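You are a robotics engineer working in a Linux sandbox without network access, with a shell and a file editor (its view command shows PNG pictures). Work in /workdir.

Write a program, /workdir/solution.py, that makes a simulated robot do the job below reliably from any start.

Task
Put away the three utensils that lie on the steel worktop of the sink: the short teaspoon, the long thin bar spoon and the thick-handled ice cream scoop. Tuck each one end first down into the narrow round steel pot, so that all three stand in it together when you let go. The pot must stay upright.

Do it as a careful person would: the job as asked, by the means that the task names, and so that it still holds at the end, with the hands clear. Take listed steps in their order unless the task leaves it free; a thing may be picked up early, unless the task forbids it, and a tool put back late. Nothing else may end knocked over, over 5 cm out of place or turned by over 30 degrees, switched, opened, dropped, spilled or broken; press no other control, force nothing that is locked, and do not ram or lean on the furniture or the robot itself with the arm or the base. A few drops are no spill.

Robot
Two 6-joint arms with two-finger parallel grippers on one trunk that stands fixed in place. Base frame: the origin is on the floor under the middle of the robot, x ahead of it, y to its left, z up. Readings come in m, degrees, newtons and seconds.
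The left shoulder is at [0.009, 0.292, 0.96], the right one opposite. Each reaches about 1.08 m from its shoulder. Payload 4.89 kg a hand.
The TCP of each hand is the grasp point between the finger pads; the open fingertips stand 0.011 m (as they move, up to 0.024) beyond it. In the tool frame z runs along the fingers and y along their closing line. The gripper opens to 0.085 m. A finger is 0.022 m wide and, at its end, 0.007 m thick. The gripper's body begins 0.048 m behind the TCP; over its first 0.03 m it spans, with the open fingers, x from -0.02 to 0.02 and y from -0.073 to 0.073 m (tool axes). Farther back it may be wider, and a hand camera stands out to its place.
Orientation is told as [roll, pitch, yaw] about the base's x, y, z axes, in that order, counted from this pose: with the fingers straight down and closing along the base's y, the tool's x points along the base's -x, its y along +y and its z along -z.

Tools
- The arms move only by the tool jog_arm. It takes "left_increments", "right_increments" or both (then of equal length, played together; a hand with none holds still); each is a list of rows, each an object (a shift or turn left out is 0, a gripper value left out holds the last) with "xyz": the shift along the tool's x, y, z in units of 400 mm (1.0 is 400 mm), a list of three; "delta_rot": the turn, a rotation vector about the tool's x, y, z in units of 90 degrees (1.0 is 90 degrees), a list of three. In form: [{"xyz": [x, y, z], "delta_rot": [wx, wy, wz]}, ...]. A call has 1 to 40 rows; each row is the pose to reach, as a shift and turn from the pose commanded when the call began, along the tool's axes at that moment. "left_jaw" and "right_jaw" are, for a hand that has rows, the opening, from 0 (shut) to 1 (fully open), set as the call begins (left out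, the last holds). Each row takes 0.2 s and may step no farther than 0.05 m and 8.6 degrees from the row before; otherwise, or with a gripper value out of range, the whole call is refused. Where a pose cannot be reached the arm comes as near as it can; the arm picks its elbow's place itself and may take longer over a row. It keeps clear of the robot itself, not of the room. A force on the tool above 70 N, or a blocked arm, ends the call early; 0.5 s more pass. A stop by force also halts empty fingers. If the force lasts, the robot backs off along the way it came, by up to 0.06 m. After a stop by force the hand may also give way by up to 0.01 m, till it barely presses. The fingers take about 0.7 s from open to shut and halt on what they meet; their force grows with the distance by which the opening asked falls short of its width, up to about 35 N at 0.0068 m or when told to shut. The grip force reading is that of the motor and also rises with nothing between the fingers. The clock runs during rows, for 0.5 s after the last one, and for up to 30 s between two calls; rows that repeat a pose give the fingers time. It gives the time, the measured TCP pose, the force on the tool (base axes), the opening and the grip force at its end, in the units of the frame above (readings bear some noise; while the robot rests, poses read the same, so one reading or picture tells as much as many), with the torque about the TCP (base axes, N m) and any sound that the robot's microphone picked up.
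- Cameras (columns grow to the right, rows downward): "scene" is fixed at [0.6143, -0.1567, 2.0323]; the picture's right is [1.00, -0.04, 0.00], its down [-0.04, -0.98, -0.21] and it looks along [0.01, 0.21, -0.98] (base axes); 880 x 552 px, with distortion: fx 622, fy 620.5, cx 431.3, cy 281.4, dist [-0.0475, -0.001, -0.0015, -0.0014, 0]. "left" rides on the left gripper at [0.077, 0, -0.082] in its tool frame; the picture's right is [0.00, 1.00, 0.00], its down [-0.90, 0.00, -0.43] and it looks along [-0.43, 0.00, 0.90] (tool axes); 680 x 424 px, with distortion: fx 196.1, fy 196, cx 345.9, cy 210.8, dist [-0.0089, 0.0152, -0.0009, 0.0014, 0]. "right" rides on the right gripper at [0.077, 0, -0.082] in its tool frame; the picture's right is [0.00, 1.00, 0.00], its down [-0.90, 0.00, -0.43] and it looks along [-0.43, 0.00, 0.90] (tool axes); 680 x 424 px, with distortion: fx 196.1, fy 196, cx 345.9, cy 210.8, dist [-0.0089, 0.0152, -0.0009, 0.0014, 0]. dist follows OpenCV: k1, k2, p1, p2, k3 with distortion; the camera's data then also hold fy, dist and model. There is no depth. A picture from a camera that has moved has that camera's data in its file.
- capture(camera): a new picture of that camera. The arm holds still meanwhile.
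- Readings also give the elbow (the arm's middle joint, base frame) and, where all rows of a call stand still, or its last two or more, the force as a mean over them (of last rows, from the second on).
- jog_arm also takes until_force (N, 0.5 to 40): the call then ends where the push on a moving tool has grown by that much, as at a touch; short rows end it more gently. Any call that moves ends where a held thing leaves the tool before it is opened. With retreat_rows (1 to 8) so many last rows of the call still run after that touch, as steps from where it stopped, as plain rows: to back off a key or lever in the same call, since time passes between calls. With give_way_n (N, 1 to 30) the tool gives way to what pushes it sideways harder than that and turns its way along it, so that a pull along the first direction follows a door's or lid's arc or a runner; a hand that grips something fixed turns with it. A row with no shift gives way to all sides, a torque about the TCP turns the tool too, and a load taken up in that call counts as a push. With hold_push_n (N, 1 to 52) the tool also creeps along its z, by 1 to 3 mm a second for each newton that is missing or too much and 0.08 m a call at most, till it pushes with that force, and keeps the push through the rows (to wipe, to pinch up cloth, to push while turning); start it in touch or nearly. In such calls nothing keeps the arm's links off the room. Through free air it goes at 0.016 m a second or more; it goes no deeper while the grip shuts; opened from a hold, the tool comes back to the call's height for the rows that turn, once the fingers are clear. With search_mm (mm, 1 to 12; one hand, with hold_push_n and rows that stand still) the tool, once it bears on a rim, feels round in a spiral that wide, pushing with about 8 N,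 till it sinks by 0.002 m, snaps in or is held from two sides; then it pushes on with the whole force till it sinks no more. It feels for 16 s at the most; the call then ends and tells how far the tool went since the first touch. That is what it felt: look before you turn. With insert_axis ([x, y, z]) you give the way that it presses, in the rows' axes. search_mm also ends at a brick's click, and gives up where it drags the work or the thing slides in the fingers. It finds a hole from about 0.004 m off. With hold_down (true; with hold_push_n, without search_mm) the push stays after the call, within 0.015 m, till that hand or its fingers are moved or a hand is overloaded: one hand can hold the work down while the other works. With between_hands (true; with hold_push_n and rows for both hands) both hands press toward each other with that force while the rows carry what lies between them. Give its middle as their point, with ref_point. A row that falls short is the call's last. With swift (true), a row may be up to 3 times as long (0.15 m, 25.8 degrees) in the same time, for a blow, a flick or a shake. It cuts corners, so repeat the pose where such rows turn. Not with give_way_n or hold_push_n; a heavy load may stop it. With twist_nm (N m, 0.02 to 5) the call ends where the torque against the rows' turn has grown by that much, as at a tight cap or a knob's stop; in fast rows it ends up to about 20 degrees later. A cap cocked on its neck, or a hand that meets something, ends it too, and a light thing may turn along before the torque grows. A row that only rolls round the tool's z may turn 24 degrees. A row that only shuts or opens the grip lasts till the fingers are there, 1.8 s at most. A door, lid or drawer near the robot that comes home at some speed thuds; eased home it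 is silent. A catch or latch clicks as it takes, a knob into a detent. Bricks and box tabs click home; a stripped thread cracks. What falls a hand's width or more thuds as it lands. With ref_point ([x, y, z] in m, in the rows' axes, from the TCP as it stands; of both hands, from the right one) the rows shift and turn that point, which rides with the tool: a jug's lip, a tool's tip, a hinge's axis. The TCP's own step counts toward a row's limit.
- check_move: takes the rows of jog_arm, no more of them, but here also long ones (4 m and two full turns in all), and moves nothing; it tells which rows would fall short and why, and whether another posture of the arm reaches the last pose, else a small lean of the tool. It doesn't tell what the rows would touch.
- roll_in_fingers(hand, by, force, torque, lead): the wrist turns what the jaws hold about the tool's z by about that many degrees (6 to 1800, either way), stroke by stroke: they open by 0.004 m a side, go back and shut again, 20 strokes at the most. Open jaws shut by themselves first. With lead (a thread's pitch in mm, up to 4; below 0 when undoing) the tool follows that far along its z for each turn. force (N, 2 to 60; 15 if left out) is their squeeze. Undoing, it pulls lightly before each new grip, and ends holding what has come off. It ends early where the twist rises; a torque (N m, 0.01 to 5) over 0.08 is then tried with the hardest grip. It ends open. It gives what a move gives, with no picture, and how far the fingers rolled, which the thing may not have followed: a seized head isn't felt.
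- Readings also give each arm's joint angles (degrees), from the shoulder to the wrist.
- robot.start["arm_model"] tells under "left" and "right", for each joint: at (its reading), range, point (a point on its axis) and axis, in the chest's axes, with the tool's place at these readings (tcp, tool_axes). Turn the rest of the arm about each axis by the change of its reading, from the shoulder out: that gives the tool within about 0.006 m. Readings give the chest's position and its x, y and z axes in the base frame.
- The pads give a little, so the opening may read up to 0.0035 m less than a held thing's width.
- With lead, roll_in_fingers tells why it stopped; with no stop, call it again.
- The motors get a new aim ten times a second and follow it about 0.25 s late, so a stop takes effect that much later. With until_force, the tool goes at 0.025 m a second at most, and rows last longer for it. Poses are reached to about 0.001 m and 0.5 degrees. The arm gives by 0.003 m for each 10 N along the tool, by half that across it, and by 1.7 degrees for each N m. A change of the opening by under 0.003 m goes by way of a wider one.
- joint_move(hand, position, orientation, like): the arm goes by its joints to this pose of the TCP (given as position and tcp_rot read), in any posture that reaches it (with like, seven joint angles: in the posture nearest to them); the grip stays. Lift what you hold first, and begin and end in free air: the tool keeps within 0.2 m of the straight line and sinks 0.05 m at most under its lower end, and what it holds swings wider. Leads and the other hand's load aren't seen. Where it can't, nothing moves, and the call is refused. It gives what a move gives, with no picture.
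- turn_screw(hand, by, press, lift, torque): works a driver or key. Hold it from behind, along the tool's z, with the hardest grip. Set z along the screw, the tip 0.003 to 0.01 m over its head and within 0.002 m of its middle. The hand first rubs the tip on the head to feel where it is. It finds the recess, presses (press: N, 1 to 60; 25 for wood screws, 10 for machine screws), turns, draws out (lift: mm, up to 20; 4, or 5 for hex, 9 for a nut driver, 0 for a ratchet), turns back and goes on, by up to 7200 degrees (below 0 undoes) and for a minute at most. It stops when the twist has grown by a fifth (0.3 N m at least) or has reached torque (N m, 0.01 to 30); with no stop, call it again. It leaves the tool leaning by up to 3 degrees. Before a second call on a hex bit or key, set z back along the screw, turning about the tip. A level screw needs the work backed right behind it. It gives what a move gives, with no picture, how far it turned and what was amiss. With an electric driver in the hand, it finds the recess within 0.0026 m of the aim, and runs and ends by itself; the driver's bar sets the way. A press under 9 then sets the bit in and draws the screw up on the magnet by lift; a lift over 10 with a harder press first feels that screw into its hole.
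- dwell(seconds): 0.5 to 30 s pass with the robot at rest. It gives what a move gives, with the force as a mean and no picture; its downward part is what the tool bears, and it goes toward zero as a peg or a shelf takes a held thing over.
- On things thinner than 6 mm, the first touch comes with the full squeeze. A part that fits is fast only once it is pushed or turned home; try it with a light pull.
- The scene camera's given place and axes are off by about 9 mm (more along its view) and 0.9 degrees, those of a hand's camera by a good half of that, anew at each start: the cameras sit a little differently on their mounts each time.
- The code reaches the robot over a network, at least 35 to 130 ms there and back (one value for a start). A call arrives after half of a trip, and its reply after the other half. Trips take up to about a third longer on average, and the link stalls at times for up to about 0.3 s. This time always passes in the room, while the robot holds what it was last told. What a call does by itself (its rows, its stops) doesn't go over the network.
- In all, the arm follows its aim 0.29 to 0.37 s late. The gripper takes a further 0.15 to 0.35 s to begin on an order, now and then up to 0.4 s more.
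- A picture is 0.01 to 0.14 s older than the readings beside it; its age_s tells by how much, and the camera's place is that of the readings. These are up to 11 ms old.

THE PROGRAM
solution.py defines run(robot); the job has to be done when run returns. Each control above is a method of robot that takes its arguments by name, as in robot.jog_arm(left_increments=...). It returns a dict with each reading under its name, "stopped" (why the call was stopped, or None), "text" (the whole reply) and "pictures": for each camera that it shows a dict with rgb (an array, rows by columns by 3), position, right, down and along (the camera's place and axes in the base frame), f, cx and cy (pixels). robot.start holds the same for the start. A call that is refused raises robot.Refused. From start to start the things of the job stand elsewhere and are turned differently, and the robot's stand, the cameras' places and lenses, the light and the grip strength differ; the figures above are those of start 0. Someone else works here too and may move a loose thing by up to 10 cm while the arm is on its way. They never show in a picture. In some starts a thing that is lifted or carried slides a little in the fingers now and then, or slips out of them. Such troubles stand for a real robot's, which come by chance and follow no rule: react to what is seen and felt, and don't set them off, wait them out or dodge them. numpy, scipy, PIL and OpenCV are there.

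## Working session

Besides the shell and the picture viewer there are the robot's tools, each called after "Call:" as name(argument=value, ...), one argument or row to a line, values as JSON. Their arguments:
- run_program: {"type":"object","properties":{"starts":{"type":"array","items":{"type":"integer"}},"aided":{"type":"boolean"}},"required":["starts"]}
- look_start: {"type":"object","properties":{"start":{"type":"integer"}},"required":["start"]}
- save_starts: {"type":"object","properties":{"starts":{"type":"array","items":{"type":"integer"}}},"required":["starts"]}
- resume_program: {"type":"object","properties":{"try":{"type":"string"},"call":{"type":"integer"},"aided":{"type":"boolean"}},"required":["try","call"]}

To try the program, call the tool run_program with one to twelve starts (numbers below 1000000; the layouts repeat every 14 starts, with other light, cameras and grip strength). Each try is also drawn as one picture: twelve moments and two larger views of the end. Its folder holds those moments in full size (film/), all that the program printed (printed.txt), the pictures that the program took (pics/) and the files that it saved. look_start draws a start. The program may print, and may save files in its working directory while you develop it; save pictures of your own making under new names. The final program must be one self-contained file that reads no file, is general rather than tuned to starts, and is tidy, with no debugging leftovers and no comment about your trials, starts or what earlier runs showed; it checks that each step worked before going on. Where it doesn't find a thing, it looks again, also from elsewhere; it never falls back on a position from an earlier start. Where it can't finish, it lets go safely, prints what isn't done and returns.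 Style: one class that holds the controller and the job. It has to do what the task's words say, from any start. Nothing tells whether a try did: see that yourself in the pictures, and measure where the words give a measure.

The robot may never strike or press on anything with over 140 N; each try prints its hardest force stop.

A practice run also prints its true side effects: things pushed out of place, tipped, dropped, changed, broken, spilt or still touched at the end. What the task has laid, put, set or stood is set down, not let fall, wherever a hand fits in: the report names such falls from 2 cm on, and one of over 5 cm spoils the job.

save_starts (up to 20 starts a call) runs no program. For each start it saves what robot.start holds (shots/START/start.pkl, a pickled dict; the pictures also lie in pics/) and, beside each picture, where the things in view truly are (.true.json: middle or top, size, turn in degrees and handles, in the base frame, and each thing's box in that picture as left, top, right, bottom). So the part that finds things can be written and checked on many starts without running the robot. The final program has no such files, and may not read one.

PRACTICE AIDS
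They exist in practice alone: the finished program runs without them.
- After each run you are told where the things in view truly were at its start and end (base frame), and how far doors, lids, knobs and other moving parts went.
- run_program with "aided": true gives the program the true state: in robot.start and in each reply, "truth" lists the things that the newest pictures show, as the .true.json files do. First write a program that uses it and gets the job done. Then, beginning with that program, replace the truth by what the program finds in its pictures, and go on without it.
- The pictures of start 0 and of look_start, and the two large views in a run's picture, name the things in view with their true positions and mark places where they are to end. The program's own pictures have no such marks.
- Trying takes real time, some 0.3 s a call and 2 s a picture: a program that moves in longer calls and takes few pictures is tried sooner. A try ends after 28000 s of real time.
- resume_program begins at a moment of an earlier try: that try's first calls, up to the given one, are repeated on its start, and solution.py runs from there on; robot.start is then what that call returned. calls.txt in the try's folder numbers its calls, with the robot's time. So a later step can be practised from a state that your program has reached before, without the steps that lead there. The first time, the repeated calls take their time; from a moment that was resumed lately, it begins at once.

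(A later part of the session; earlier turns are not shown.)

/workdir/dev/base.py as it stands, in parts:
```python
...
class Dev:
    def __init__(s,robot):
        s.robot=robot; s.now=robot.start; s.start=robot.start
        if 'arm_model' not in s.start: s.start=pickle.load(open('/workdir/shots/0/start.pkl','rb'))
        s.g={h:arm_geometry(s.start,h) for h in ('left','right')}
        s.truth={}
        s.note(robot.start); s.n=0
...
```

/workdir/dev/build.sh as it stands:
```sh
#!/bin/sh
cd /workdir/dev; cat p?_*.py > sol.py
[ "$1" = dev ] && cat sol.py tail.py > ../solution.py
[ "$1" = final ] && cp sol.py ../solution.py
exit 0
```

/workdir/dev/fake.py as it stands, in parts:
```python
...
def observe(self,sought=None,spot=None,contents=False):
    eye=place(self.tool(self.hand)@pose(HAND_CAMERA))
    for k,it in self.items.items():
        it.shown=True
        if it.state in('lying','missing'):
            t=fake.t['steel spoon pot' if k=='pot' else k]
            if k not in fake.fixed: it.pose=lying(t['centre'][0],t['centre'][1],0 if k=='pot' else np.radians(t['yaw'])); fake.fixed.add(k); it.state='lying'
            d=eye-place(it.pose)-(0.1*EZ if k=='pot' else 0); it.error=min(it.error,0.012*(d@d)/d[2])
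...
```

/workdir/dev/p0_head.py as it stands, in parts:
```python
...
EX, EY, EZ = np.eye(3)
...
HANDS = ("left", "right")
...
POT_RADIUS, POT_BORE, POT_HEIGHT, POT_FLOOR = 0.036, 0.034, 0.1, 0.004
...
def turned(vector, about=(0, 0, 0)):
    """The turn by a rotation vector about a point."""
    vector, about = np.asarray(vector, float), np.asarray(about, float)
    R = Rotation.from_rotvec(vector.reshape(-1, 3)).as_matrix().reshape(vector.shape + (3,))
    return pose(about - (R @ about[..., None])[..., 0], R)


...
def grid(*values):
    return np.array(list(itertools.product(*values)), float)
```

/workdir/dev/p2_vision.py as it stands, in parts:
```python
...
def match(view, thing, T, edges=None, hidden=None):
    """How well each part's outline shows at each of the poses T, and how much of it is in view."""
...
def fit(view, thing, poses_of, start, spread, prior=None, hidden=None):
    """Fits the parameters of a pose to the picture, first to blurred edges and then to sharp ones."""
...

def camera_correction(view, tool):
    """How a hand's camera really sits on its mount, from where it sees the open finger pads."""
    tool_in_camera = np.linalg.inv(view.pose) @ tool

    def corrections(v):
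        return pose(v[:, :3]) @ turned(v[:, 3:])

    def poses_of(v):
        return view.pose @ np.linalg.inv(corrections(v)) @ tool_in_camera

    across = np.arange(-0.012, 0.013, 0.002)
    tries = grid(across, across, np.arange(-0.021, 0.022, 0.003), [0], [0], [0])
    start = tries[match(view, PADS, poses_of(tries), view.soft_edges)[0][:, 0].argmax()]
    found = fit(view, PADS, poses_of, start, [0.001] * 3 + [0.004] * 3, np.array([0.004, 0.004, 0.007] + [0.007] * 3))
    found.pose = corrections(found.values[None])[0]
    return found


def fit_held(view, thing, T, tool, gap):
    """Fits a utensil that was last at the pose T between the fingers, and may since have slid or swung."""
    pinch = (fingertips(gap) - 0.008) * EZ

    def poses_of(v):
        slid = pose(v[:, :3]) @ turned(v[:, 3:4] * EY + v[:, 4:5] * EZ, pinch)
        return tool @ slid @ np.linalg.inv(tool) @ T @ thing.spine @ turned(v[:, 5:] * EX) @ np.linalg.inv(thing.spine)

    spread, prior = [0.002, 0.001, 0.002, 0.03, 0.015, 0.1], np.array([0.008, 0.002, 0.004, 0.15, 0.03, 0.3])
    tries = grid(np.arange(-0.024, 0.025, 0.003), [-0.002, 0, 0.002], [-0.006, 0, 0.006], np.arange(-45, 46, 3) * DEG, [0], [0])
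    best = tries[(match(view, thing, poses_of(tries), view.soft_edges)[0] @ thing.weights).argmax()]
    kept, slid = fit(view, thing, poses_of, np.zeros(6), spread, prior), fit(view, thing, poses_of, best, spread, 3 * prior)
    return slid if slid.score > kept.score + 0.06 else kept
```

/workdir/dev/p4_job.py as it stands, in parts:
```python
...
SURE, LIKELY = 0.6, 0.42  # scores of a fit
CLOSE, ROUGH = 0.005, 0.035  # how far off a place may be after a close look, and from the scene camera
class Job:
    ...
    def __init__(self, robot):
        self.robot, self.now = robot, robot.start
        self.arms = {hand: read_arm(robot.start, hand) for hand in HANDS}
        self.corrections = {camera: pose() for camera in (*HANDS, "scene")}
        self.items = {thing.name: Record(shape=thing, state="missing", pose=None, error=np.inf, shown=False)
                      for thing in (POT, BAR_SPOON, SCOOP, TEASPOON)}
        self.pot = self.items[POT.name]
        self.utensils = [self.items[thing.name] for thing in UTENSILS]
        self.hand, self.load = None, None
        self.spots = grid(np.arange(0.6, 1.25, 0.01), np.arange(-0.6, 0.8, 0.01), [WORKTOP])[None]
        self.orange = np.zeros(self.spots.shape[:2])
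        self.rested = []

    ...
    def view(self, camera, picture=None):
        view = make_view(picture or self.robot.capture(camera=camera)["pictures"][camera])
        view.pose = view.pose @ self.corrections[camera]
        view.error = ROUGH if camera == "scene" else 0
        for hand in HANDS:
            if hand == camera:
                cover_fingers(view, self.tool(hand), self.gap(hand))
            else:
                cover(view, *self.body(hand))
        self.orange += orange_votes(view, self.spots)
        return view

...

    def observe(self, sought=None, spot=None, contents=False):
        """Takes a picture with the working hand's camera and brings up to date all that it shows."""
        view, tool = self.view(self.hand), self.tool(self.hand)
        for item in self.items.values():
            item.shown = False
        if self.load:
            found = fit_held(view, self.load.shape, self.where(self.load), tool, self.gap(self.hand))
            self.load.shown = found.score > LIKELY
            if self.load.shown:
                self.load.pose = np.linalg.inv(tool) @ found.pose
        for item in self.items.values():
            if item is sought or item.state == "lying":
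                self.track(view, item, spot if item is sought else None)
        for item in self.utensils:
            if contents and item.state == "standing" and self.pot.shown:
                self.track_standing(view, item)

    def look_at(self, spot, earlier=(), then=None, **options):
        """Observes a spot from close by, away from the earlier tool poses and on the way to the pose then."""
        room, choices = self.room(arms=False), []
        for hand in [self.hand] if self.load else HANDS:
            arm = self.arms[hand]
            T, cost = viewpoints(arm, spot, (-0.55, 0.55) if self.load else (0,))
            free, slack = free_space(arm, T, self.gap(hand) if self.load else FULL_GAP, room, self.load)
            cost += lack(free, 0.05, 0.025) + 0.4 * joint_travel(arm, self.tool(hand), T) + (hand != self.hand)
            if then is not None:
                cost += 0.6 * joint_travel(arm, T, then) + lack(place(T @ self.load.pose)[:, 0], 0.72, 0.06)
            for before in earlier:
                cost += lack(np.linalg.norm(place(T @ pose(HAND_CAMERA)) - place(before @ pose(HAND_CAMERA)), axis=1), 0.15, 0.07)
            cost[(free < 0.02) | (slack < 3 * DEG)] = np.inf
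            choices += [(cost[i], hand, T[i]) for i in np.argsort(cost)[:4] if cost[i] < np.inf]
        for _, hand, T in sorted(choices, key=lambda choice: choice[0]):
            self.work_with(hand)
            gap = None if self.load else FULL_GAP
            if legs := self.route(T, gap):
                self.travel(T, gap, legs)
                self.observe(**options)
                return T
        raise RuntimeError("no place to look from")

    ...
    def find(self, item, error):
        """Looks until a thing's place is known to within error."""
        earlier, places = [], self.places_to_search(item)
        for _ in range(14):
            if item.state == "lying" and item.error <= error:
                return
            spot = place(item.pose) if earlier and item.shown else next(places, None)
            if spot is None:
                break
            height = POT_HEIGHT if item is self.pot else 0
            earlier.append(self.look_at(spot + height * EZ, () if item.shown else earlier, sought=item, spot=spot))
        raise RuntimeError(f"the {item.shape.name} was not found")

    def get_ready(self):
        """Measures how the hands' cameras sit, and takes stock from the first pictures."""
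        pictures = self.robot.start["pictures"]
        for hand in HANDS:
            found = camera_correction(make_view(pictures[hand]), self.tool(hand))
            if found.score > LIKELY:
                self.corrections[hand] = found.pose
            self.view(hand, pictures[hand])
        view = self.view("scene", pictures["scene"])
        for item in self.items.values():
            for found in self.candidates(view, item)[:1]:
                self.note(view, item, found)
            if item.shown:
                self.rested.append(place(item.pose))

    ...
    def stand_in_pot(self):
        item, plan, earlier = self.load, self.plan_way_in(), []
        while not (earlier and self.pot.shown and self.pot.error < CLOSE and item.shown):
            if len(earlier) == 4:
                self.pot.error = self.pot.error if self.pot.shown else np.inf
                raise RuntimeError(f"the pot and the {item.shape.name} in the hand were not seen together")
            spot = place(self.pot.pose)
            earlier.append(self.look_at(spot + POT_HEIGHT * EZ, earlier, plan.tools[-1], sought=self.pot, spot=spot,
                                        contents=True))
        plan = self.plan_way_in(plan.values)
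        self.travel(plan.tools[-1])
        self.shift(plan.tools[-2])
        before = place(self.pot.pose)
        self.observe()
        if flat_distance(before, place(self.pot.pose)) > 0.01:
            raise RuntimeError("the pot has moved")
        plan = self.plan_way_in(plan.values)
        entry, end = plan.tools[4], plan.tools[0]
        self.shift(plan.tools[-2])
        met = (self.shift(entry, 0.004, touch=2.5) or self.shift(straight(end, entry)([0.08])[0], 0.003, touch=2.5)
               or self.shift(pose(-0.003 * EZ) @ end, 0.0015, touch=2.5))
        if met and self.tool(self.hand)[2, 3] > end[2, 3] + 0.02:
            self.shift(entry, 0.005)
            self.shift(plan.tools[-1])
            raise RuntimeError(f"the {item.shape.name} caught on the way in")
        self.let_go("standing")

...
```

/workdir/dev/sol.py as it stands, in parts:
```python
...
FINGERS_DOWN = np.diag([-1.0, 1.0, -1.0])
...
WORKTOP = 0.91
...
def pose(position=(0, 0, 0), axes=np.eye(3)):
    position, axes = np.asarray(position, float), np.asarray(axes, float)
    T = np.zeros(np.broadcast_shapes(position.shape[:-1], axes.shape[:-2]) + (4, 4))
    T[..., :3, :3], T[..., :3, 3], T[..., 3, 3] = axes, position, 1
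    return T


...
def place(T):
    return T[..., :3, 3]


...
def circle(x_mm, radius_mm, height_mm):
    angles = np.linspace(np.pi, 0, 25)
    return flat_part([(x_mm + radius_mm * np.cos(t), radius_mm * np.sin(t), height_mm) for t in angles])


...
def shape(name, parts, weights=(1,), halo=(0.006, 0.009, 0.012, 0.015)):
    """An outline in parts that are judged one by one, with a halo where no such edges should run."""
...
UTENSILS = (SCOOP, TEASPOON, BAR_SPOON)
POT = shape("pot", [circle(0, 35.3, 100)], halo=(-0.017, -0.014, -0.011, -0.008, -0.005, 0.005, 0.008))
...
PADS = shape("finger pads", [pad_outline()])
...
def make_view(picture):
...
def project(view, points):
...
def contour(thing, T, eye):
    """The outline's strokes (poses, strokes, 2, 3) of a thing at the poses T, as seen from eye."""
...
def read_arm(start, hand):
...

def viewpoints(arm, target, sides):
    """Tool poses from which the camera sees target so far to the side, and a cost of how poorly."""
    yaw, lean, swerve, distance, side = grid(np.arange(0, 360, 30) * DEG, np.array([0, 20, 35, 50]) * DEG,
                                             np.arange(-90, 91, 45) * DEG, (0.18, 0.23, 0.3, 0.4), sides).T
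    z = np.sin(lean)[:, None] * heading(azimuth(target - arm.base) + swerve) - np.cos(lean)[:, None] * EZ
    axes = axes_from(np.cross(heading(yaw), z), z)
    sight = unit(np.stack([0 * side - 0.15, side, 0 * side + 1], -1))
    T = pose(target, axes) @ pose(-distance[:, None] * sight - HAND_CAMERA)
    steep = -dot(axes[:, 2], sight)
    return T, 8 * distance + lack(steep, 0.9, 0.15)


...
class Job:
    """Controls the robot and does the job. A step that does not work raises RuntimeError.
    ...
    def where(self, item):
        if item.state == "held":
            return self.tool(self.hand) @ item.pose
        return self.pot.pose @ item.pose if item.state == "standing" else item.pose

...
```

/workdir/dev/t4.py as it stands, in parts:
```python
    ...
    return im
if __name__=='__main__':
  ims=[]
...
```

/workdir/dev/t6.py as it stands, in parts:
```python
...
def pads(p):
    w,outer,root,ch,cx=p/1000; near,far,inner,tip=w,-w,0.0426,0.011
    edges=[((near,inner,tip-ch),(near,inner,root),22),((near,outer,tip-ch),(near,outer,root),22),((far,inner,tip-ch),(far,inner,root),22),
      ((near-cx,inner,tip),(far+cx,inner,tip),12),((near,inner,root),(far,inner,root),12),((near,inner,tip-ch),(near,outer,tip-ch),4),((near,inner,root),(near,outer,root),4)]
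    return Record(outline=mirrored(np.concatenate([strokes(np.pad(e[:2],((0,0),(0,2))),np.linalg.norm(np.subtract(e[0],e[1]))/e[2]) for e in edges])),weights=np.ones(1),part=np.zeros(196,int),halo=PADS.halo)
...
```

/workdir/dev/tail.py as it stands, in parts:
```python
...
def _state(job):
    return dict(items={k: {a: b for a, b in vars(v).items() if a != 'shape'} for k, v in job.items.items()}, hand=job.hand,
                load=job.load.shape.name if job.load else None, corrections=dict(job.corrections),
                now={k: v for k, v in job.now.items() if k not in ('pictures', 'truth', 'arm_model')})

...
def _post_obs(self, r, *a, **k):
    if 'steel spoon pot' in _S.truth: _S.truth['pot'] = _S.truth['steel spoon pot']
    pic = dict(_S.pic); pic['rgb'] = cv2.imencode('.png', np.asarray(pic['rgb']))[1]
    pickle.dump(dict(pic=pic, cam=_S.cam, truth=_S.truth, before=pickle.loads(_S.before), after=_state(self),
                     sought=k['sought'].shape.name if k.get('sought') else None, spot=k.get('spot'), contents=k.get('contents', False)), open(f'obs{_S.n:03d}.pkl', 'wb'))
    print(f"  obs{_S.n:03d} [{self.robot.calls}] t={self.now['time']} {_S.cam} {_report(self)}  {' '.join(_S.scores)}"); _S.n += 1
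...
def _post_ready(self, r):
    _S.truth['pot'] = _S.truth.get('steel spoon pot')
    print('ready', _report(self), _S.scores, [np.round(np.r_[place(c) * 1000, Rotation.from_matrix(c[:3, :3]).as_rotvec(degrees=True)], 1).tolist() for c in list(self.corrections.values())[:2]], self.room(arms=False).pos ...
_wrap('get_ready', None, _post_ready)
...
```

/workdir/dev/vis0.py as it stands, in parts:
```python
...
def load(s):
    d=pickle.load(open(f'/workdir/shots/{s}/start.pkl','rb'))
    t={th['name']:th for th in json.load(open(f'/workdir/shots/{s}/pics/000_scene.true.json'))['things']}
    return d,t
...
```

```bash
cd /workdir; cat > dev/t10.py <<'E'
import sys,glob,pickle; sys.path.insert(0,'dev')
from sol import *
np.set_printoptions(precision=2,suppress=True,linewidth=200)
for f in sorted(glob.glob('runs/003*/*.pkl')):
    d=pickle.load(open(f,'rb')); h='left' if 'left' in f else 'right'; r=d['read']
    tool=pose(r[h+'_position'],Rotation.from_euler('xyz',r[h+'_tcp_rot'],degrees=True).as_matrix()@FINGERS_DOWN)
    v=make_view(d['pic']); M=np.linalg.inv(tool)@v.pose; print(f[-30:],place(M)*1000,M[:3,2]*1000,M[:3,0]*1000,d['pic'].get('age_s'))
E
python dev/t10.py; python - <<'E'
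import pickle
d=pickle.load(open('/workdir/shots/7/start.pkl','rb')); print(d['text'][:1500]); print({k:v for k,v in d['pictures']['right'].items() if k!='rgb'})
E
```

```text
start5/00_topteaspoon_left.pkl [ 77.5    0.28 -81.36] [-429.71   -0.38  902.97] [   0.43 1000.      0.63] 0.027
s/003_start5/01_hover_left.pkl [ 76.33   0.29 -81.5 ] [-430.34    1.11  902.66] [   0.74 1000.     -0.88] 0.046
runs/003_start5/02_at_left.pkl [ 76.68   0.36 -81.3 ] [-430.25    1.21  902.71] [   0.88 1000.     -0.92] 0.049
/003_start5/03_closed_left.pkl [ 76.47  -0.05 -81.73] [-429.93    1.37  902.86] [   0.78 1000.     -1.14] 0.055
/003_start5/04_lifted_left.pkl [ 76.69   0.19 -81.53] [-428.78    1.56  903.41] [   0.94 1000.     -1.28] 0.036
art5/05_sideteaspoon_right.pkl [ 77.45  -1.19 -81.14] [-432.16   -0.41  901.8 ] [  -0.51 1000.      0.2 ] 0.031
/003_start5/06_topbar_left.pkl [ 76.88   0.54 -81.13] [-430.78    1.14  902.45] [  -0.52 1000.     -1.51] 0.031
s/003_start5/07_hover_left.pkl [ 77.42   0.2  -81.23] [-430.16   -0.14  902.75] [  -0.15 1000.      0.08] 0.026
runs/003_start5/08_at_left.pkl [ 77.04   0.53 -81.73] [-430.37   -0.37  902.65] [  -0.31 1000.      0.26] 0.038
/003_start5/09_closed_left.pkl [ 76.88   0.33 -81.67] [-428.99   -0.07  903.31] [  -0.29 1000.     -0.06] 0.034
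/003_start5/10_lifted_left.pkl [ 77.22   0.22 -81.53] [-430.06   -0.05  902.8 ] [  -0.08 1000.      0.01] 0.038
03_start5/11_sidebar_right.pkl [ 77.35  -0.44 -80.84] [-432.07   -0.7   901.84] [   0.19 1000.      0.87] 0.025
s/003_start5/12_hover_left.pkl [ 76.95   0.36 -81.74] [-429.31    0.75  903.16] [   0.4  1000.     -0.64] 0.04
runs/003_start5/13_at_left.pkl [ 77.1    0.43 -81.58] [-429.36   -0.46  903.13] [   0.24 1000.      0.63] 0.039
/003_start5/14_closed_left.pkl [ 77.2    0.23 -81.48] [-429.48   -0.22  903.08] [   0.24 1000.      0.36] 0.037
/003_start5/15_lifted_left.pkl [ 76.95  -0.03 -81.52] [-429.58   -0.95  903.03] [  -0.05 1000.      1.03] 0.035
03_start5/16_sideice_right.pkl [ 77.23  -0.55 -80.91] [-431.85    0.43  901.94] [   0.66 1000.     -0.16] 0.054
time: 0.0
left_position: [0.4177, 0.374, 1.2906]
left_tcp_rot: [0.0, 0.0, 0.0]
left_force: [-0.1, 0.0, 0.1]
left_wrist_torque: [0.02, -0.03, 0.04]
left_finger_gap: 0.0853
left_grasp_force: 0.0
left_joint angles: [-14.5, -16.5, 0.0, 81.6, 65.1, 90.0, -14.5]
left_elbow: [-0.0533, 0.3814, 1.3664]
right_position: [0.3846, -0.0507, 1.2276]
right_tcp_rot: [0.0, 0.0, 0.0]
right_force: [-0.6, -0.7, 0.4]
right_wrist_torque: [0.01, 0.0, -0.03]
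right_finger_gap: 0.0852
right_grasp_force: 0.0
right_joint angles: [32.9, -1.3, 0.0, 78.8, 77.5, 90.0, 32.9]
right_elbow: [0.0496, -0.4185, 1.3822]
chest position: [0.0001, 0.0, 0.9601]
chest axes: [[1.0, -0.0002, 0.0], [0.0002, 1.0, 0.0], [0.0, 0.0, 1.0]]
{'position': array([ 0.3083, -0.0512,  1.3061]), 'right': array([ 1.2e-03,  1.0e+00, -1.0e-04]), 'down': array([ 0.9022, -0.001 ,  0.4312]), 'along': array([ 4.312e-01, -7.000e-04, -9.022e-01]), 'f': 196.1, 'cx': 345.9, 'cy': 210.8, 'fy': 196.0, 'dist': array([-0.0089,  0.0152, -0.0009,  0.0014,  0.    ]), 'model': 'radial', 'age_s': 0.081}
```

```bash
cd /workdir/dev; python - <<'E'
s=open('p2_vision.py').read()
a=s.index("def camera_correction"); b=s.index("def fit_held")
s=s[:a]+'''def camera_mount(view, tool):
    """The true pose of a hand's camera in the tool frame, from where it sees the open finger pads."""
    given = np.linalg.inv(tool) @ view.pose

    def poses_of(v):
        return view.pose @ np.linalg.inv(given @ pose(v[:, :3]) @ turned(v[:, 3:]))

    across = np.arange(-0.012, 0.013, 0.002)
    tries = grid(across, across, np.arange(-0.021, 0.022, 0.003), [0], [0], [0])
    start = tries[match(view, PADS, poses_of(tries), view.soft_edges)[0][:, 0].argmax()]
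    found = fit(view, PADS, poses_of, start, [0.001] * 3 + [0.004] * 3, np.array([0.004, 0.004, 0.007] + [0.007] * 3))
    return np.linalg.inv(found.pose) @ view.pose if match(view, PADS, found.pose[None])[0].item() > 0.5 else given


'''+s[b:]
open('p2_vision.py','w').write(s)
s=open('p4_job.py').read()
s=s.replace('''        self.corrections = {camera: pose() for camera in (*HANDS, "scene")}
''','''        self.mounts = {hand: camera_mount(make_view(robot.start["pictures"][hand]), self.tool(hand)) for hand in HANDS}
''')
s=s.replace('''        view.pose = view.pose @ self.corrections[camera]
        view.error = ROUGH if camera == "scene" else 0
        for hand in HANDS:
            if hand == camera:
''','''        view.error = ROUGH if camera == "scene" else 0
        for hand in HANDS:
            if hand == camera:
                view.pose = self.tool(hand) @ self.mounts[hand]
''')
s=s.replace('''        """Measures how the hands' cameras sit, and takes stock from the first pictures."""''','''        """Takes stock from the first pictures."""''')
s=s.replace('''            found = camera_correction(make_view(pictures[hand]), self.tool(hand))
            if found.score > LIKELY:
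                self.corrections[hand] = found.pose
''','')
s=s.replace("def look_at(self, spot, earlier=(), then=None, **options):","def look_at(self, item, spot, earlier=(), then=None):")
s=s.replace('''"""Observes a spot from close by, away from the earlier tool poses and on the way to the pose then."""
        room, choices = self.room(arms=False), []''','''"""Seeks a thing at a spot from close by, away from earlier tool poses and on the way to the pose then."""
        room, choices = self.room(arms=False), []
        target = spot + (POT_HEIGHT if item is self.pot else 0) * EZ''')
s=s.replace("viewpoints(arm, spot,","viewpoints(arm, target,")
s=s.replace("self.observe(**options)","self.observe(item, spot)")
s=s.replace("def observe(self, sought=None, spot=None, contents=False):","def observe(self, sought=None, spot=None):")
s=s.replace('if contents and item.state == "standing" and self.pot.shown:','if item.state == "standing" and sought is self.pot and self.pot.shown:')
s=s.replace('''            height = POT_HEIGHT if item is self.pot else 0
            earlier.append(self.look_at(spot + height * EZ, () if item.shown else earlier, sought=item, spot=spot))
''','''            earlier.append(self.look_at(item, spot, () if item.shown else earlier))
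''')
s=s.replace('''            spot = place(self.pot.pose)
            earlier.append(self.look_at(spot + POT_HEIGHT * EZ, earlier, plan.tools[-1], sought=self.pot, spot=spot,
                                        contents=True))
''','''            earlier.append(self.look_at(self.pot, place(self.pot.pose), earlier, plan.tools[-1]))
''')
s=s.replace('''            spot = place(self.pot.pose)
            earlier.append(self.look_at(spot + POT_HEIGHT * EZ, earlier, sought=self.pot, spot=spot, contents=True))
''','''            earlier.append(self.look_at(self.pot, place(self.pot.pose), earlier))
''')
open('p4_job.py','w').write(s)
s=open('tail.py').read()
s=s.replace("corrections=dict(job.corrections)","mounts=dict(job.mounts)")
s=s.replace("[np.round(np.r_[place(c) * 1000, Rotation.from_matrix(c[:3, :3]).as_rotvec(degrees=True)], 1).tolist() for c in list(self.corrections.values())[:2]]","[np.round(place(c) * 1000, 1).tolist() for c in self.mounts.values()]")
s=s.replace("sought=k['sought'].shape.name if k.get('sought') else None, spot=k.get('spot'), contents=k.get('contents', False))","sought=a[0].shape.name if a else None, spot=a[1] if a else None)")
open('tail.py','w').write(s)
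E
./build.sh dev; cd ..;  V=1 python dev/fake.py 0 2>&1 | cut -c1-220
```

```text
=== start 0
ready pot:l* e35 | bar:l* e35 | scoop:l* e35 | teaspoon:l* e35 ['p0.94', 'b0.69', 'i0.84', 't0.87'] [[72.8, 1.3, -81.4], [72.4, 0.1, -79.6]] [(array([ 1.05, -0.19,  0.91]), 0.085, 1.2)]
   travel left legs 1 2.8s free 0.176 0.162 0.162 to [0.38 0.45 1.25] z [ 0.  0. -1.]
   travel right legs 1 3.6s free 0.180 0.069 0.069 to [ 0.8814 -0.1384  1.1165] z [ 0.32  0.12 -0.94]
PICK ice cream scoop right (0.028, 0, True) cost 0.0 t=6.4
   travel right legs 1 2.2s free 0.068 0.039 0.053 to [ 0.846  -0.2655  1.0047] z [ 0.  0. -1.]
  width 0.0185
LAY DOWN
   travel right legs 2 4.2s free 0.022 0.022 0.032 to [ 0.8407 -0.2311  0.9747] z [ 0.  0. -1.]
LET GO lying [0]
PICK ice cream scoop right (0.028, 4, False) cost 0.0 t=32.4
   travel right legs 2 8.0s free 0.031 0.031 0.042 to [ 0.8367 -0.2352  1.0051] z [ 0.05  0.05 -1.  ]
  width 0.0185
  plan cost 0.7 lean 25 dir 19 tool az -19 el 24 v [-20, 1, 17, 14, -6, 8] end [ 0.8597 -0.0882  1.0318]
   travel right legs 2 4.2s free 0.032 0.032 0.059 to [ 0.8799 -0.1306  1.1289] z [ 0.53 -0.23 -0.82]
  plan cost 0.7 lean 25 dir 23 tool az -22 el 22 v [-19, -1, 16, 14, -6, 8] end [ 0.8586 -0.0863  1.0315]
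   travel right legs 2 4.8s free 0.059 0.045 0.045 to [ 0.8722 -0.0771  1.1675] z [ 0.86 -0.35 -0.38]
  plan cost 0.7 lean 25 dir 23 tool az -25 el 21 v [-19, -1, 16, 14, -5, 7] end [ 0.8587 -0.0857  1.0313]
LET GO standing [0]
   travel right legs 2 5.8s free 0.038 0.038 0.061 to [ 0.7735 -0.0482  1.064 ] z [ 0.53 -0.23 -0.82]
PICK teaspoon left (0.046, 12, False) cost 0.1 t=84.6
   travel right legs 1 5.0s free 0.061 0.061 0.162 to [ 0.38 -0.45  1.25] z [ 0.  0. -1.]
   travel left legs 1 5.0s free 0.162 0.063 0.063 to [0.7147 0.3538 1.004 ] z [ 0.13 -0.17 -0.98]
  width 0.0285
  plan cost 2.0 lean 11 dir 67 tool az 12 el 22 v [-11, -25, -4, -9, -10, -15] end [ 0.8289 -0.117   1.0341]
   travel left legs 2 6.0s free 0.037 0.037 0.071 to [ 0.8299 -0.098   1.1768] z [ 0.75  0.15 -0.64]
  plan cost 1.8 lean 12 dir 44 tool az 16 el 27 v [-13, -24, 1, -11, -8, -16] end [ 0.8363 -0.1203  1.0348]
   travel left legs 1 3.4s free 0.071 0.031 0.031 to [ 0.8405 -0.1118  1.1708] z [ 0.86  0.24 -0.45]
  plan cost 1.8 lean 12 dir 41 tool az 16 el 27 v [-13, -24, 2, -11, -11, -15] end [ 0.8373 -0.1209  1.0348]
LET GO standing [0]
   travel left legs 1 5.6s free 0.040 0.040 0.073 to [ 0.7691 -0.1582  1.0676] z [ 0.56  0.11 -0.82]
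PICK bar spoon left (0.03, 0, True) cost 0.0 t=139.0
   travel left legs 2 3.6s free 0.058 0.047 0.072 to [ 0.7307 -0.0109  1.0047] z [ 0.  0. -1.]
  width 0.004
  plan cost 16.4 lean 17 dir -106 tool az -45 el 8 v [25, 6, 18, -19, 22, -1] end [ 0.8427 -0.1331  1.085 ]
   travel left legs 3 10.6s free 0.032 0.032 0.071 to [ 0.7402 -0.0792  1.0715] z [ 0.07 -0.34 -0.94]
  plan cost 16.4 lean 17 dir -106 tool az -45 el 8 v [25, 6, 18, -19, 22, -1] end [ 0.8427 -0.1331  1.085 ]
  plan cost 16.4 lean 17 dir -106 tool az -45 el 8 v [25, 6, 18, -19, 22, -1] end [ 0.8427 -0.1331  1.085 ]
   travel left legs 1 3.4s free 0.071 -0.000 -0.000 to [ 0.8396 -0.1398  1.221 ] z [ 0.7  -0.7  -0.14]
  plan cost 16.4 lean 17 dir -106 tool az -45 el 8 v [25, 6, 18, -19, 22, -1] end [ 0.8427 -0.1331  1.085 ]
  plan cost 16.4 lean 17 dir -106 tool az -45 el 8 v [25, 6, 18, -19, 22, -1] end [ 0.8427 -0.1331  1.085 ]
LET GO standing [0]
   travel left legs 2 3.2s free 0.020 0.020 0.060 to [ 0.779  -0.0404  1.0619] z [ 0.48 -0.32 -0.82]
   travel left legs 1 5.2s free 0.060 0.060 0.162 to [0.38 0.45 1.25] z [ 0.  0. -1.]
END 193.8 {'pot': 'lying', 'bar spoon': 'standing', 'ice cream scoop': 'standing', 'teaspoon': 'standing'} cpu 26
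```

Call:
run_program(
  starts=[2],
  aided=true,
)

```text
start 2: the program ran to its end; ended at 329 s after 114 calls; force stops 0; side effects: none; picture: runs/005_start2/film.png
truly, at the start (base frame, m): ice cream scoop middle [0.819, -0.25, 0.923], turned -110.0 degrees; steel spoon pot middle [0.841, 0.101, 0.96], turned 139.0 degrees; teaspoon middle [0.771, 0.261, 0.917], turned 67.0 degrees; bar spoon middle [0.68, -0.004, 0.914], turned -67.0 degrees
truly, at the end (base frame, m): ice cream scoop middle [0.857, 0.108, 0.998], turned 3.0 degrees; steel spoon pot middle [0.836, 0.103, 0.96], turned 139.0 degrees; teaspoon middle [0.839, 0.087, 0.978], turned -3.0 degrees; bar spoon middle [0.83, -0.136, 0.914], turned 79.0 degrees
truly, parts that move: spray bottle trigger turns from 0 (shut) to 20 (open) degrees: -0 at the start, -0 to -0 on the way, -0 at the end; top sink unit drawer slides from 0 (shut) to 475 (open) mm: 0 at the start, 0 to 0 on the way, 0 at the end; second sink unit drawer slides from 0 (shut) to 475 (open) mm: 0 at the start, 0 to 0 on the way, 0 at the end
 3, 0] e5 | bar:h | scoop:s* d[-5, 3, -9] yaw-7 el65/59 | teaspoon:s* d[-3, 7, -5] yaw-0 el63/63  Hb0.32[-1, -1, 3] p0.79 Si0.65 St0.43
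  obs020 [73] t=200.7 right pot:l* d[2, -2, 0] e5 | bar:h* d[3, 1, -5] yaw+3 el-9/48 | scoop:s* d[-1, -3, -4] yaw-5 el68/59 | teaspoon:s* d[4, -3, -2] yaw-0 el74/63  Hb0.56[-1, 1, 4] p0.89 Si0.70 St0.52
the pot and the bar spoon in the hand were not seen together
no way into the pot for the bar spoon as it is held
LAY DOWN
    [75] t=211.1 rows 10 pos [0.8396, -0.0782, 0.9439] F [-0.6, -0.5, 0.6] gap 0.0039 ::  
    [76] t=212.7 rows 9 pos [0.8395, -0.0779, 0.9396] F [-0.2, 0.3, 0.4] gap 0.0039 :: stopped in row 6 (right hand): the force on the tool changed by as muc 
LET GO lying [76]
  obs021 [80] t=219.3 right pot:l* d[-1, 1, 0] e3 | bar:l e10 | scoop:s* d[-6, 0, -5] yaw-3 el63/59 | teaspoon:s* d[-1, 0, -4] yaw+5 el62/63  p1.08 b0.32 Si0.63 St0.55
PICK bar spoon right (0.055, 0, False) cost 0.0 t=219.3
  obs022 [83] t=234.2 right pot:l e3 | bar:l e10 | scoop:s | teaspoon:s  b0.37
the bar spoon is not where it was
  obs023 [85] t=237.2 right pot:l e3 | bar:l einf | scoop:s | teaspoon:s  b0.33
  obs024 [89] t=250.1 right pot:l* d[-1, 1, 0] e3 | bar:l* d[2, 3, -1] yaw-0 el0/0 e3 | scoop:s | teaspoon:s  p0.55 b0.63
PICK bar spoon right (0.055, 0, False) cost 0.0 t=250.1
  obs025 [91] t=259.1 right pot:l e3 | bar:l e3 | scoop:s | teaspoon:s  b0.39
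the bar spoon is not where it was
  obs026 [93] t=262.2 right pot:l e3 | bar:l einf | scoop:s | teaspoon:s  b0.29
  obs027 [97] t=273.8 right pot:l e3 | bar:l* d[1, 0, -1] yaw-1 el0/0 e4 | scoop:s | teaspoon:s  b0.52
PICK bar spoon right (0.055, 0, False) cost 0.0 t=273.8
  obs028 [99] t=281.4 right pot:l e3 | bar:l e4 | scoop:s | teaspoon:s  b0.38
the bar spoon is not where it was
  obs029 [101] t=284.4 right pot:l e3 | bar:l einf | scoop:s | teaspoon:s  b0.30
  obs030 [105] t=296.0 right pot:l e3 | bar:l* d[0, -1, -1] yaw-1 el0/0 e4 | scoop:s | teaspoon:s  b0.50
PICK bar spoon right (0.055, 0, False) cost 0.0 t=296.0
  obs031 [107] t=303.6 right pot:l e3 | bar:l e4 | scoop:s | teaspoon:s  b0.38
the bar spoon is not where it was
  obs032 [109] t=306.6 right pot:l e3 | bar:l einf | scoop:s | teaspoon:s  b0.30
  obs033 [113] t=318.0 right pot:l e3 | bar:l* d[3, 0, -1] yaw-1 el0/0 e4 | scoop:s | teaspoon:s  b0.54
the bar spoon is out of reach
the bar spoon is out of reach
END t 328.8 cpu 79 {'pot': 'lying', 'bar spoon': 'lying', 'ice cream scoop': 'standing', 'teaspoon': 'standing'}
```

```bash
cd /workdir; head -80 runs/005_start2/printed.txt | cut -c1-300
```

```text
ready pot:l* d[14, 5, 0] e35 | bar:l* d[11, 9, -1] yaw-0 el-0/1 e35 | scoop:l* d[10, 9, 0] yaw-1 el-0/0 e35 | teaspoon:l* d[14, 6, 0] yaw-0 el0/0 e35 ['p0.88', 'b0.79', 'i0.66', 't0.79'] [[79.1, 1.8, -88.7], [71.5, -2.8, -71.9]] [(array([ 0.98, -0.17,  0.91]), 0.085, 1.2)]
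  obs000 [3] t=12.1 left pot:l* d[5, -2, 0] e4 | bar:l e35 | scoop:l e35 | teaspoon:l* d[5, 6, 0] yaw-1 el0/0 e4  p1.07 i0.30 t0.59
  obs001 [5] t=19.0 left pot:l e4 | bar:l e35 | scoop:l* d[2, 1, 0] yaw-1 el-0/0 e3 | teaspoon:l e4  i0.68
PICK ice cream scoop right (0.028, 4, False) cost 0.0 t=19.0
  obs002 [8] t=33.8 right pot:l e4 | bar:l e35 | scoop:l* d[1, 1, 0] yaw-1 el-0/0 e2 | teaspoon:l e4  i0.72
  obs003 [10] t=35.9 right pot:l e4 | bar:l e35 | scoop:l* d[1, 0, 0] yaw-1 el-0/0 e2 | teaspoon:l e4  i0.77
    [11] t=38.2 rows 7 pos [0.8099, -0.2777, 0.9474] F [0.3, 0.9, -0.7] gap 0.0386 ::  
    [12] t=40.9 rows 12 pos [0.8091, -0.2763, 0.9334] F [0.3, 0.8, 0.9] gap 0.0386 :: stopped in row 11 (right hand): the force on the tool changed by as mu 
  obs004 [16] t=46.0 right pot:l e4 | bar:l e35 | scoop:h* d[2, -2, -5] yaw-1 el1/0 | teaspoon:l e4  Hi0.75[-2, 5, -1]
  width 0.0185
  plan cost 0.8 lean 23 dir -1 tool az -3 el 29 v [-17, -8, 19, -9, 7, 3] end [0.8575 0.0897 1.0351]
  obs005 [18] t=52.9 right pot:l* d[1, -2, 0] e3 | bar:l e35 | scoop:h* d[6, -5, -6] yaw-3 el20/52 | teaspoon:l e4  Hi0.76[-1, 3, -3] p1.10 b0.25
  plan cost 0.7 lean 24 dir 0 tool az 1 el 32 v [-19, 3, 19, 3, 7, -5] end [0.8497 0.103  1.0356]
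  obs006 [21] t=59.9 right pot:l e3 | bar:l e35 | scoop:h* d[10, 1, 2] yaw+4 el63/62 | teaspoon:l e4  Hi0.68[-4, 0, 2]
  plan cost 1.0 lean 21 dir 6 tool az 15 el 27 v [-17, 8, 15, 12, 1, -1] end [0.8453 0.1055 1.0327]
    [23] t=64.8 rows 7 pos [0.864, 0.0968, 1.1281] F [0.0, -0.4, -1.4] gap 0.0185 ::  
    [24] t=72.1 rows 33 pos [0.8466, 0.1031, 1.0399] F [0.6, 0.2, -0.7] gap 0.0185 ::  
    [25] t=74.3 rows 11 pos [0.846, 0.105, 1.0349] F [0.7, -0.9, 1.8] gap 0.0185 :: stopped in row 8 (right hand): the force on the tool changed by as muc 
LET GO standing [25]
  obs007 [29] t=84.6 right pot:l* d[3, 2, 0] e3 | bar:l* d[1, 1, -1] yaw-0 el-0/1 e4 | scoop:s* d[-1, 0, -2] yaw-5 el68/59 | teaspoon:l* d[2, 6, 0] yaw+1 el0/0 e5  p1.04 b0.62 t0.62 Si0.77
PICK teaspoon left (0.046, 12, False) cost 0.1 t=84.6
  obs008 [32] t=100.1 left pot:l e3 | bar:l e4 | scoop:s | teaspoon:l* d[2, 1, 0] yaw-1 el0/0 e2  t0.65
  obs009 [34] t=102.1 left pot:l e3 | bar:l e4 | scoop:s | teaspoon:l* d[1, 1, 0] yaw-1 el0/0 e2  t0.68
    [35] t=104.4 rows 7 pos [0.7939, 0.3084, 0.9472] F [-0.3, 0.4, 0.7] gap 0.0485 ::  
    [36] t=107.1 rows 12 pos [0.7913, 0.307, 0.9332] F [0.2, -0.2, 0.9] gap 0.0485 :: stopped in row 11 (left hand): the force on the tool changed by as muc 
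  obs010 [40] t=112.2 left pot:l e3 | bar:l e4 | scoop:s | teaspoon:h* d[2, 4, -1] yaw-1 el-4/1  Ht0.84[-3, 4, 4]
  width 0.0282
  plan cost 1.6 lean 14 dir -7 tool az -0 el 26 v [-20, -19, 2, -21, -12, -14] end [0.825  0.0837 1.0321]
  obs011 [42] t=115.8 left pot:l* d[5, 0, 0] e4 | bar:l e4 | scoop:s* d[2, 1, -2] yaw+3 el69/59 | teaspoon:h* d[2, 4, -2] yaw-0 el7/12  Ht0.90[0, 1, 0] p1.04 Si0.81
  plan cost 1.5 lean 15 dir -4 tool az 10 el 26 v [-20, -19, 5, -21, -15, -11] end [0.8298 0.0791 1.0317]
  obs012 [45] t=123.2 left pot:l* d[7, 2, 0] e3 | bar:l e4 | scoop:s | teaspoon:h* d[4, 1, 3] yaw-4 el73/76  Ht0.54[1, -1, -3] p0.83
  plan cost 1.5 lean 16 dir -4 tool az 24 el 28 v [-20, -19, 5, -21, -16, -10] end [0.8347 0.0761 1.0323]
    [47] t=127.8 rows 7 pos [0.8391, 0.0849, 1.1274] F [-0.4, 0.4, -0.4] gap 0.0282 ::  
    [48] t=135.1 rows 33 pos [0.8354, 0.0763, 1.0399] F [-0.2, -0.4, -0.6] gap 0.0282 ::  
    [49] t=137.2 rows 11 pos [0.8345, 0.0765, 1.0355] F [0.1, -0.7, 0.4] gap 0.0282 :: stopped in row 8 (left hand): the force on the tool changed by as much 
LET GO standing [49]
  obs013 [53] t=147.0 left pot:l* d[3, -1, 0] e4 | bar:l e4 | scoop:s* d[1, -5, -5] yaw+0 el73/59 | teaspoon:s* d[-1, 25, -9] yaw-12 el69/63  p1.08 Si0.70 St0.54
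PICK bar spoon right (0.055, 0, True) cost 0.0 t=147.0
  obs014 [56] t=161.7 right pot:l e4 | bar:l* d[2, -1, -1] yaw-0 el-0/1 e3 | scoop:s | teaspoon:s  b0.74
  obs015 [58] t=163.8 right pot:l e4 | bar:l* d[2, -2, -1] yaw-1 el-0/1 e3 | scoop:s | teaspoon:s  b0.72
    [59] t=166.0 rows 7 pos [0.7027, -0.0564, 0.9468] F [0.9, 0.1, 0.9] gap 0.0241 ::  
    [60] t=168.8 rows 11 pos [0.7023, -0.0562, 0.9341] F [0.3, 0.2, 0.7] gap 0.0245 :: stopped in row 11 (right hand): the force on the tool changed by as mu 
  obs016 [64] t=173.5 right pot:l e4 | bar:h | scoop:s | teaspoon:s  Hb0.29[0, 1, 2]
  width 0.0039
  plan cost 2.5 lean 28 dir 105 tool az 26 el 6 v [-11, -24, -23, 21, -9, -13] end [0.7863 0.1545 1.0941]
  obs017 [67] t=186.0 right pot:l* d[3, -1, 0] e3 | bar:h | scoop:s* d[-5, -3, -12] yaw-8 el66/59 | teaspoon:s* d[6, -2, -2] yaw-3 el68/63  Hb0.35[-1, 2, 3] p0.89 Si0.46 St0.64
  obs018 [69] t=190.8 right pot:l* d[-1, 5, 0] e4 | bar:h | scoop:s* d[-7, 4, -6] yaw+11 el65/59 | teaspoon:s* d[-16, 12, -5] yaw-41 el64/63  Hb0.33[-4, 5, 1] p1.03 Si0.49 St0.45
  obs019 [71] t=195.7 right pot:l* d[1, 3, 0] e5 | bar:h | scoop:s* d[-5, 3, -9] yaw-7 el65/59 | teaspoon:s* d[-3, 7, -5] yaw-0 el63/63  Hb0.32[-1, -1, 3] p0.79 Si0.65 St0.43
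  obs020 [73] t=200.7 right pot:l* d[2, -2, 0] e5 | bar:h* d[3, 1, -5] yaw+3 el-9/48 | scoop:s* d[-1, -3, -4] yaw-5 el68/59 | teaspoon:s* d[4, -3, -2] yaw-0 el74/63  Hb0.56[-1, 1, 4] p0.89 Si0.70 St0.52
the pot and the bar spoon in the hand were not seen together
no way into the pot for the bar spoon as it is held
LAY DOWN
    [75] t=211.1 rows 10 pos [0.8396, -0.0782, 0.9439] F [-0.6, -0.5, 0.6] gap 0.0039 ::  
    [76] t=212.7 rows 9 pos [0.8395, -0.0779, 0.9396] F [-0.2, 0.3, 0.4] gap 0.0039 :: stopped in row 6 (right hand): the force on the tool changed by as muc 
LET GO lying [76]
  obs021 [80] t=219.3 right pot:l* d[-1, 1, 0] e3 | bar:l e10 | scoop:s* d[-6, 0, -5] yaw-3 el63/59 | teaspoon:s* d[-1, 0, -4] yaw+5 el62/63  p1.08 b0.32 Si0.63 St0.55
PICK bar spoon right (0.055, 0, False) cost 0.0 t=219.3
  obs022 [83] t=234.2 right pot:l e3 | bar:l e10 | scoop:s | teaspoon:s  b0.37
the bar spoon is not where it was
  obs023 [85] t=237.2 right pot:l e3 | bar:l einf | scoop:s | teaspoon:s  b0.33
  obs024 [89] t=250.1 right pot:l* d[-1, 1, 0] e3 | bar:l* d[2, 3, -1] yaw-0 el0/0 e3 | scoop:s | teaspoon:s  p0.55 b0.63
PICK bar spoon right (0.055, 0, False) cost 0.0 t=250.1
  obs025 [91] t=259.1 right pot:l e3 | bar:l e3 | scoop:s | teaspoon:s  b0.39
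the bar spoon is not where it was
  obs026 [93] t=262.2 right pot:l e3 | bar:l einf | scoop:s | teaspoon:s  b0.29
  obs027 [97] t=273.8 right pot:l e3 | bar:l* d[1, 0, -1] yaw-1 el0/0 e4 | scoop:s | teaspoon:s  b0.52
PICK bar spoon right (0.055, 0, False) cost 0.0 t=273.8
  obs028 [99] t=281.4 right pot:l e3 | bar:l e4 | scoop:s | teaspoon:s  b0.38
the bar spoon is not where it was
  obs029 [101] t=284.4 right pot:l e3 | bar:l einf | scoop:s | teaspoon:s  b0.30
  obs030 [105] t=296.0 right pot:l e3 | bar:l* d[0, -1, -1] yaw-1 el0/0 e4 | scoop:s | teaspoon:s  b0.50
PICK bar spoon right (0.055, 0, False) cost 0.0 t=296.0
  obs031 [107] t=303.6 right pot:l e3 | bar:l e4 | scoop:s | teaspoon:s  b0.38
the bar spoon is not where it was
  obs032 [109] t=306.6 right pot:l e3 | bar:l einf | scoop:s | teaspoon:s  b0.30
  obs033 [113] t=318.0 right pot:l e3 | bar:l* d[3, 0, -1] yaw-1 el0/0 e4 | scoop:s | teaspoon:s  b0.54
the bar spoon is out of reach
the bar spoon is out of reach
END t 328.8 cpu 79 {'pot': 'lying', 'bar spoon': 'lying', 'ice cream scoop': 'standing', 'teaspoon': 'standing'}
```

View /workdir/runs/005_start2/film.png

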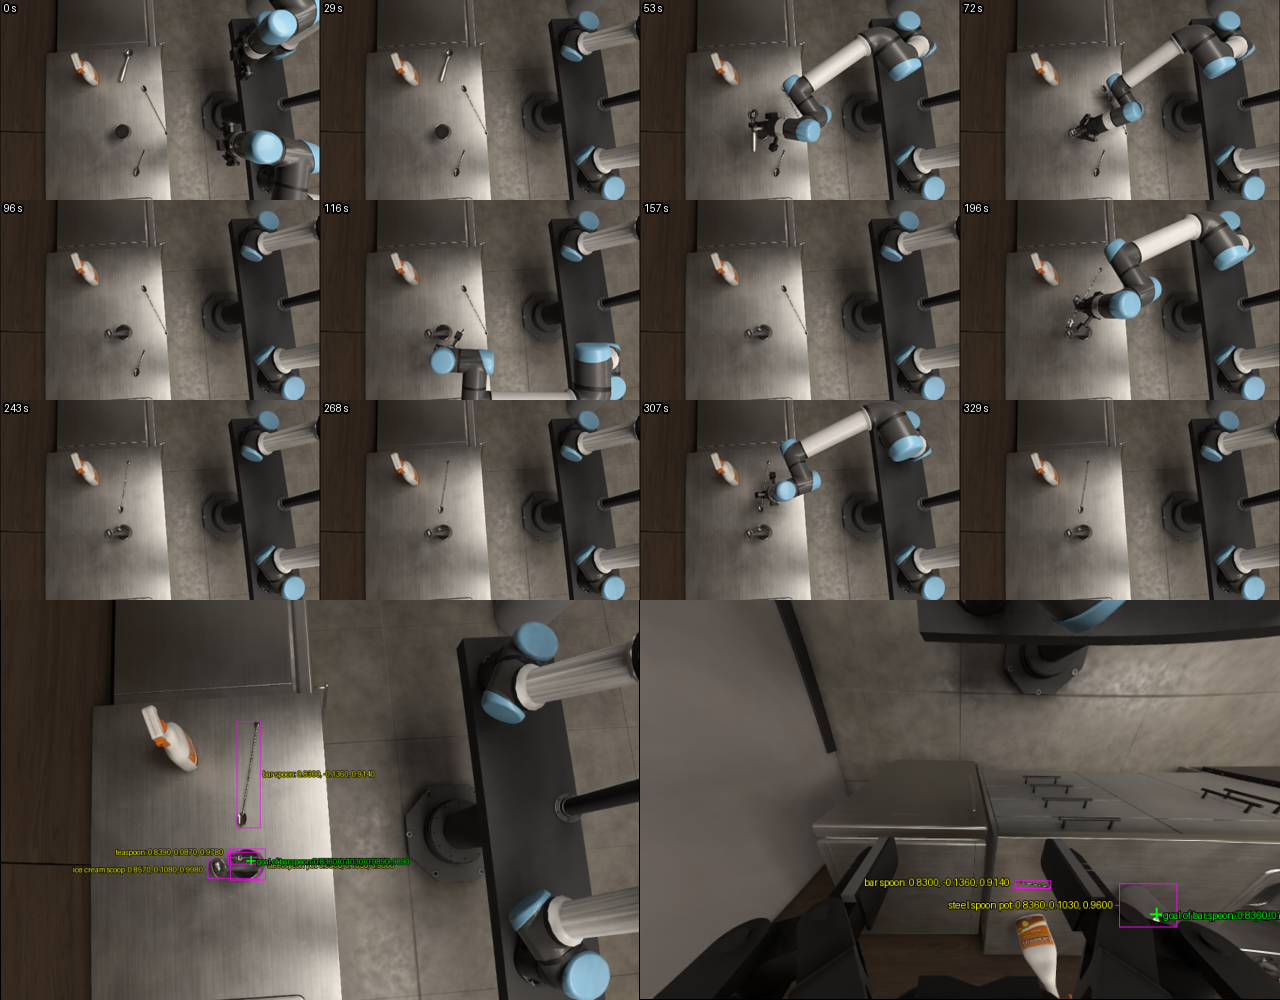

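```bash
cd /workdir; cat > dev/ob.py <<'E'
import sys,glob,pickle; sys.path.insert(0,'/workdir/dev')
from sol import *
import sol
np.set_printoptions(precision=2,suppress=True,linewidth=200)
SH={t.name:t for t in (POT,)+UTENSILS}
def load_obs(run,n,which='before'):
    f=glob.glob(f'/workdir/runs/{run:03d}_*/obs{n:03d}.pkl')[0]
    d=pickle.load(open(f,'rb')); d['pic']['rgb']=cv2.imdecode(d['pic']['rgb'],1)
    st=int(f.split('start')[1].split('/')[0]); s0=pickle.load(open('/workdir/shots/0/start.pkl','rb'))
    job=Job.__new__(Job); s=d[which]
    job.now=s['now']; job.arms={h:read_arm(s0,h) for h in HANDS}; job.mounts=s['mounts']; job.hand=s['hand']
    job.items={k:Record(shape=SH[k],**v) for k,v in s['items'].items()}; job.pot=job.items['pot']; job.utensils=[job.items[t.name] for t in UTENSILS]
    job.load=job.items[s['load']] if s['load'] else None
    job.spots=grid(np.arange(0.6,1.25,0.01),np.arange(-0.6,0.8,0.01),[WORKTOP])[None]; job.orange=np.zeros(job.spots.shape[:2])
    job.robot=Record(capture=lambda camera:dict(pictures={camera:d['pic']}))
    return job,d
def count(run): return len(glob.glob(f'/workdir/runs/{run:03d}_*/obs*.pkl'))
def overlay(im,view,thing,T,k,col):
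    for a,b in (project(view,contour(thing,T[None],place(view.pose)))[0]+0.5)*k-0.5:
        m=(a+b)/2
        if np.abs(m).max()<1e4: cv2.circle(im,tuple(np.rint(m*16).astype(int).tolist()),14,col,-1,cv2.LINE_AA,4)
def shot(job,d,k=2,around=None,size=(200,150),gamma=0.7):
    v=job.view(d['cam']); im=cv2.resize((255*(v.rgb[...,::-1]/255)**gamma).astype(np.uint8),None,fx=k,fy=k,interpolation=cv2.INTER_CUBIC)
    for it,col in zip(job.items.values(),((0,255,0),(0,255,255),(0,0,255),(255,0,255))):
        if it.pose is not None: overlay(im,v,it.shape,job.where(it),k,col if it.shown else (255,128,0))
    if around is not None:
        c=project(v,around); x=int(np.clip(c[0]-size[0]/2,0,v.rgb.shape[1]-size[0])); y=int(np.clip(c[1]-size[1]/2,0,v.rgb.shape[0]-size[1]))
        im=im[y*k:(y+size[1])*k,x*k:(x+size[0])*k]
    return im
def sheet(ims,cols,name='/workdir/m0.png'):
    while len(ims)%cols: ims.append(np.zeros_like(ims[0]))
    cv2.imwrite(name,np.vstack([np.hstack(ims[i:i+cols]) for i in range(0,len(ims),cols)]))
if __name__=='__main__':
    mode=sys.argv[1]; ims=[]
    for a in sys.argv[2:]:
        run,n=map(int,a.split(':')); job,d=load_obs(run,n,'after')
        im=shot(job,d,3,place(job.pot.pose)+0.11*EZ,(170,170)) if mode=='pot' else shot(job,d,2,place(job.tool(job.hand))+job.tool(job.hand)[:3,0]*0.03,(240,340)) if mode=='hand' else cv2.resize(shot(job,d,2),None,fx=0.65,fy=0.65,interpolation=cv2.INTER_AREA)
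        im=im.copy(); cv2.putText(im,a,(5,20),0,0.7,(255,255,255),2); ims.append(im)
    sheet(ims,min(len(ims),2 if mode=='full' else 4))
E
python dev/ob.py pot 5:0 5:5 5:7 5:11 5:12 5:13 5:17 5:18 5:19 5:20 5:21 5:6
```

```text
(no output)
```

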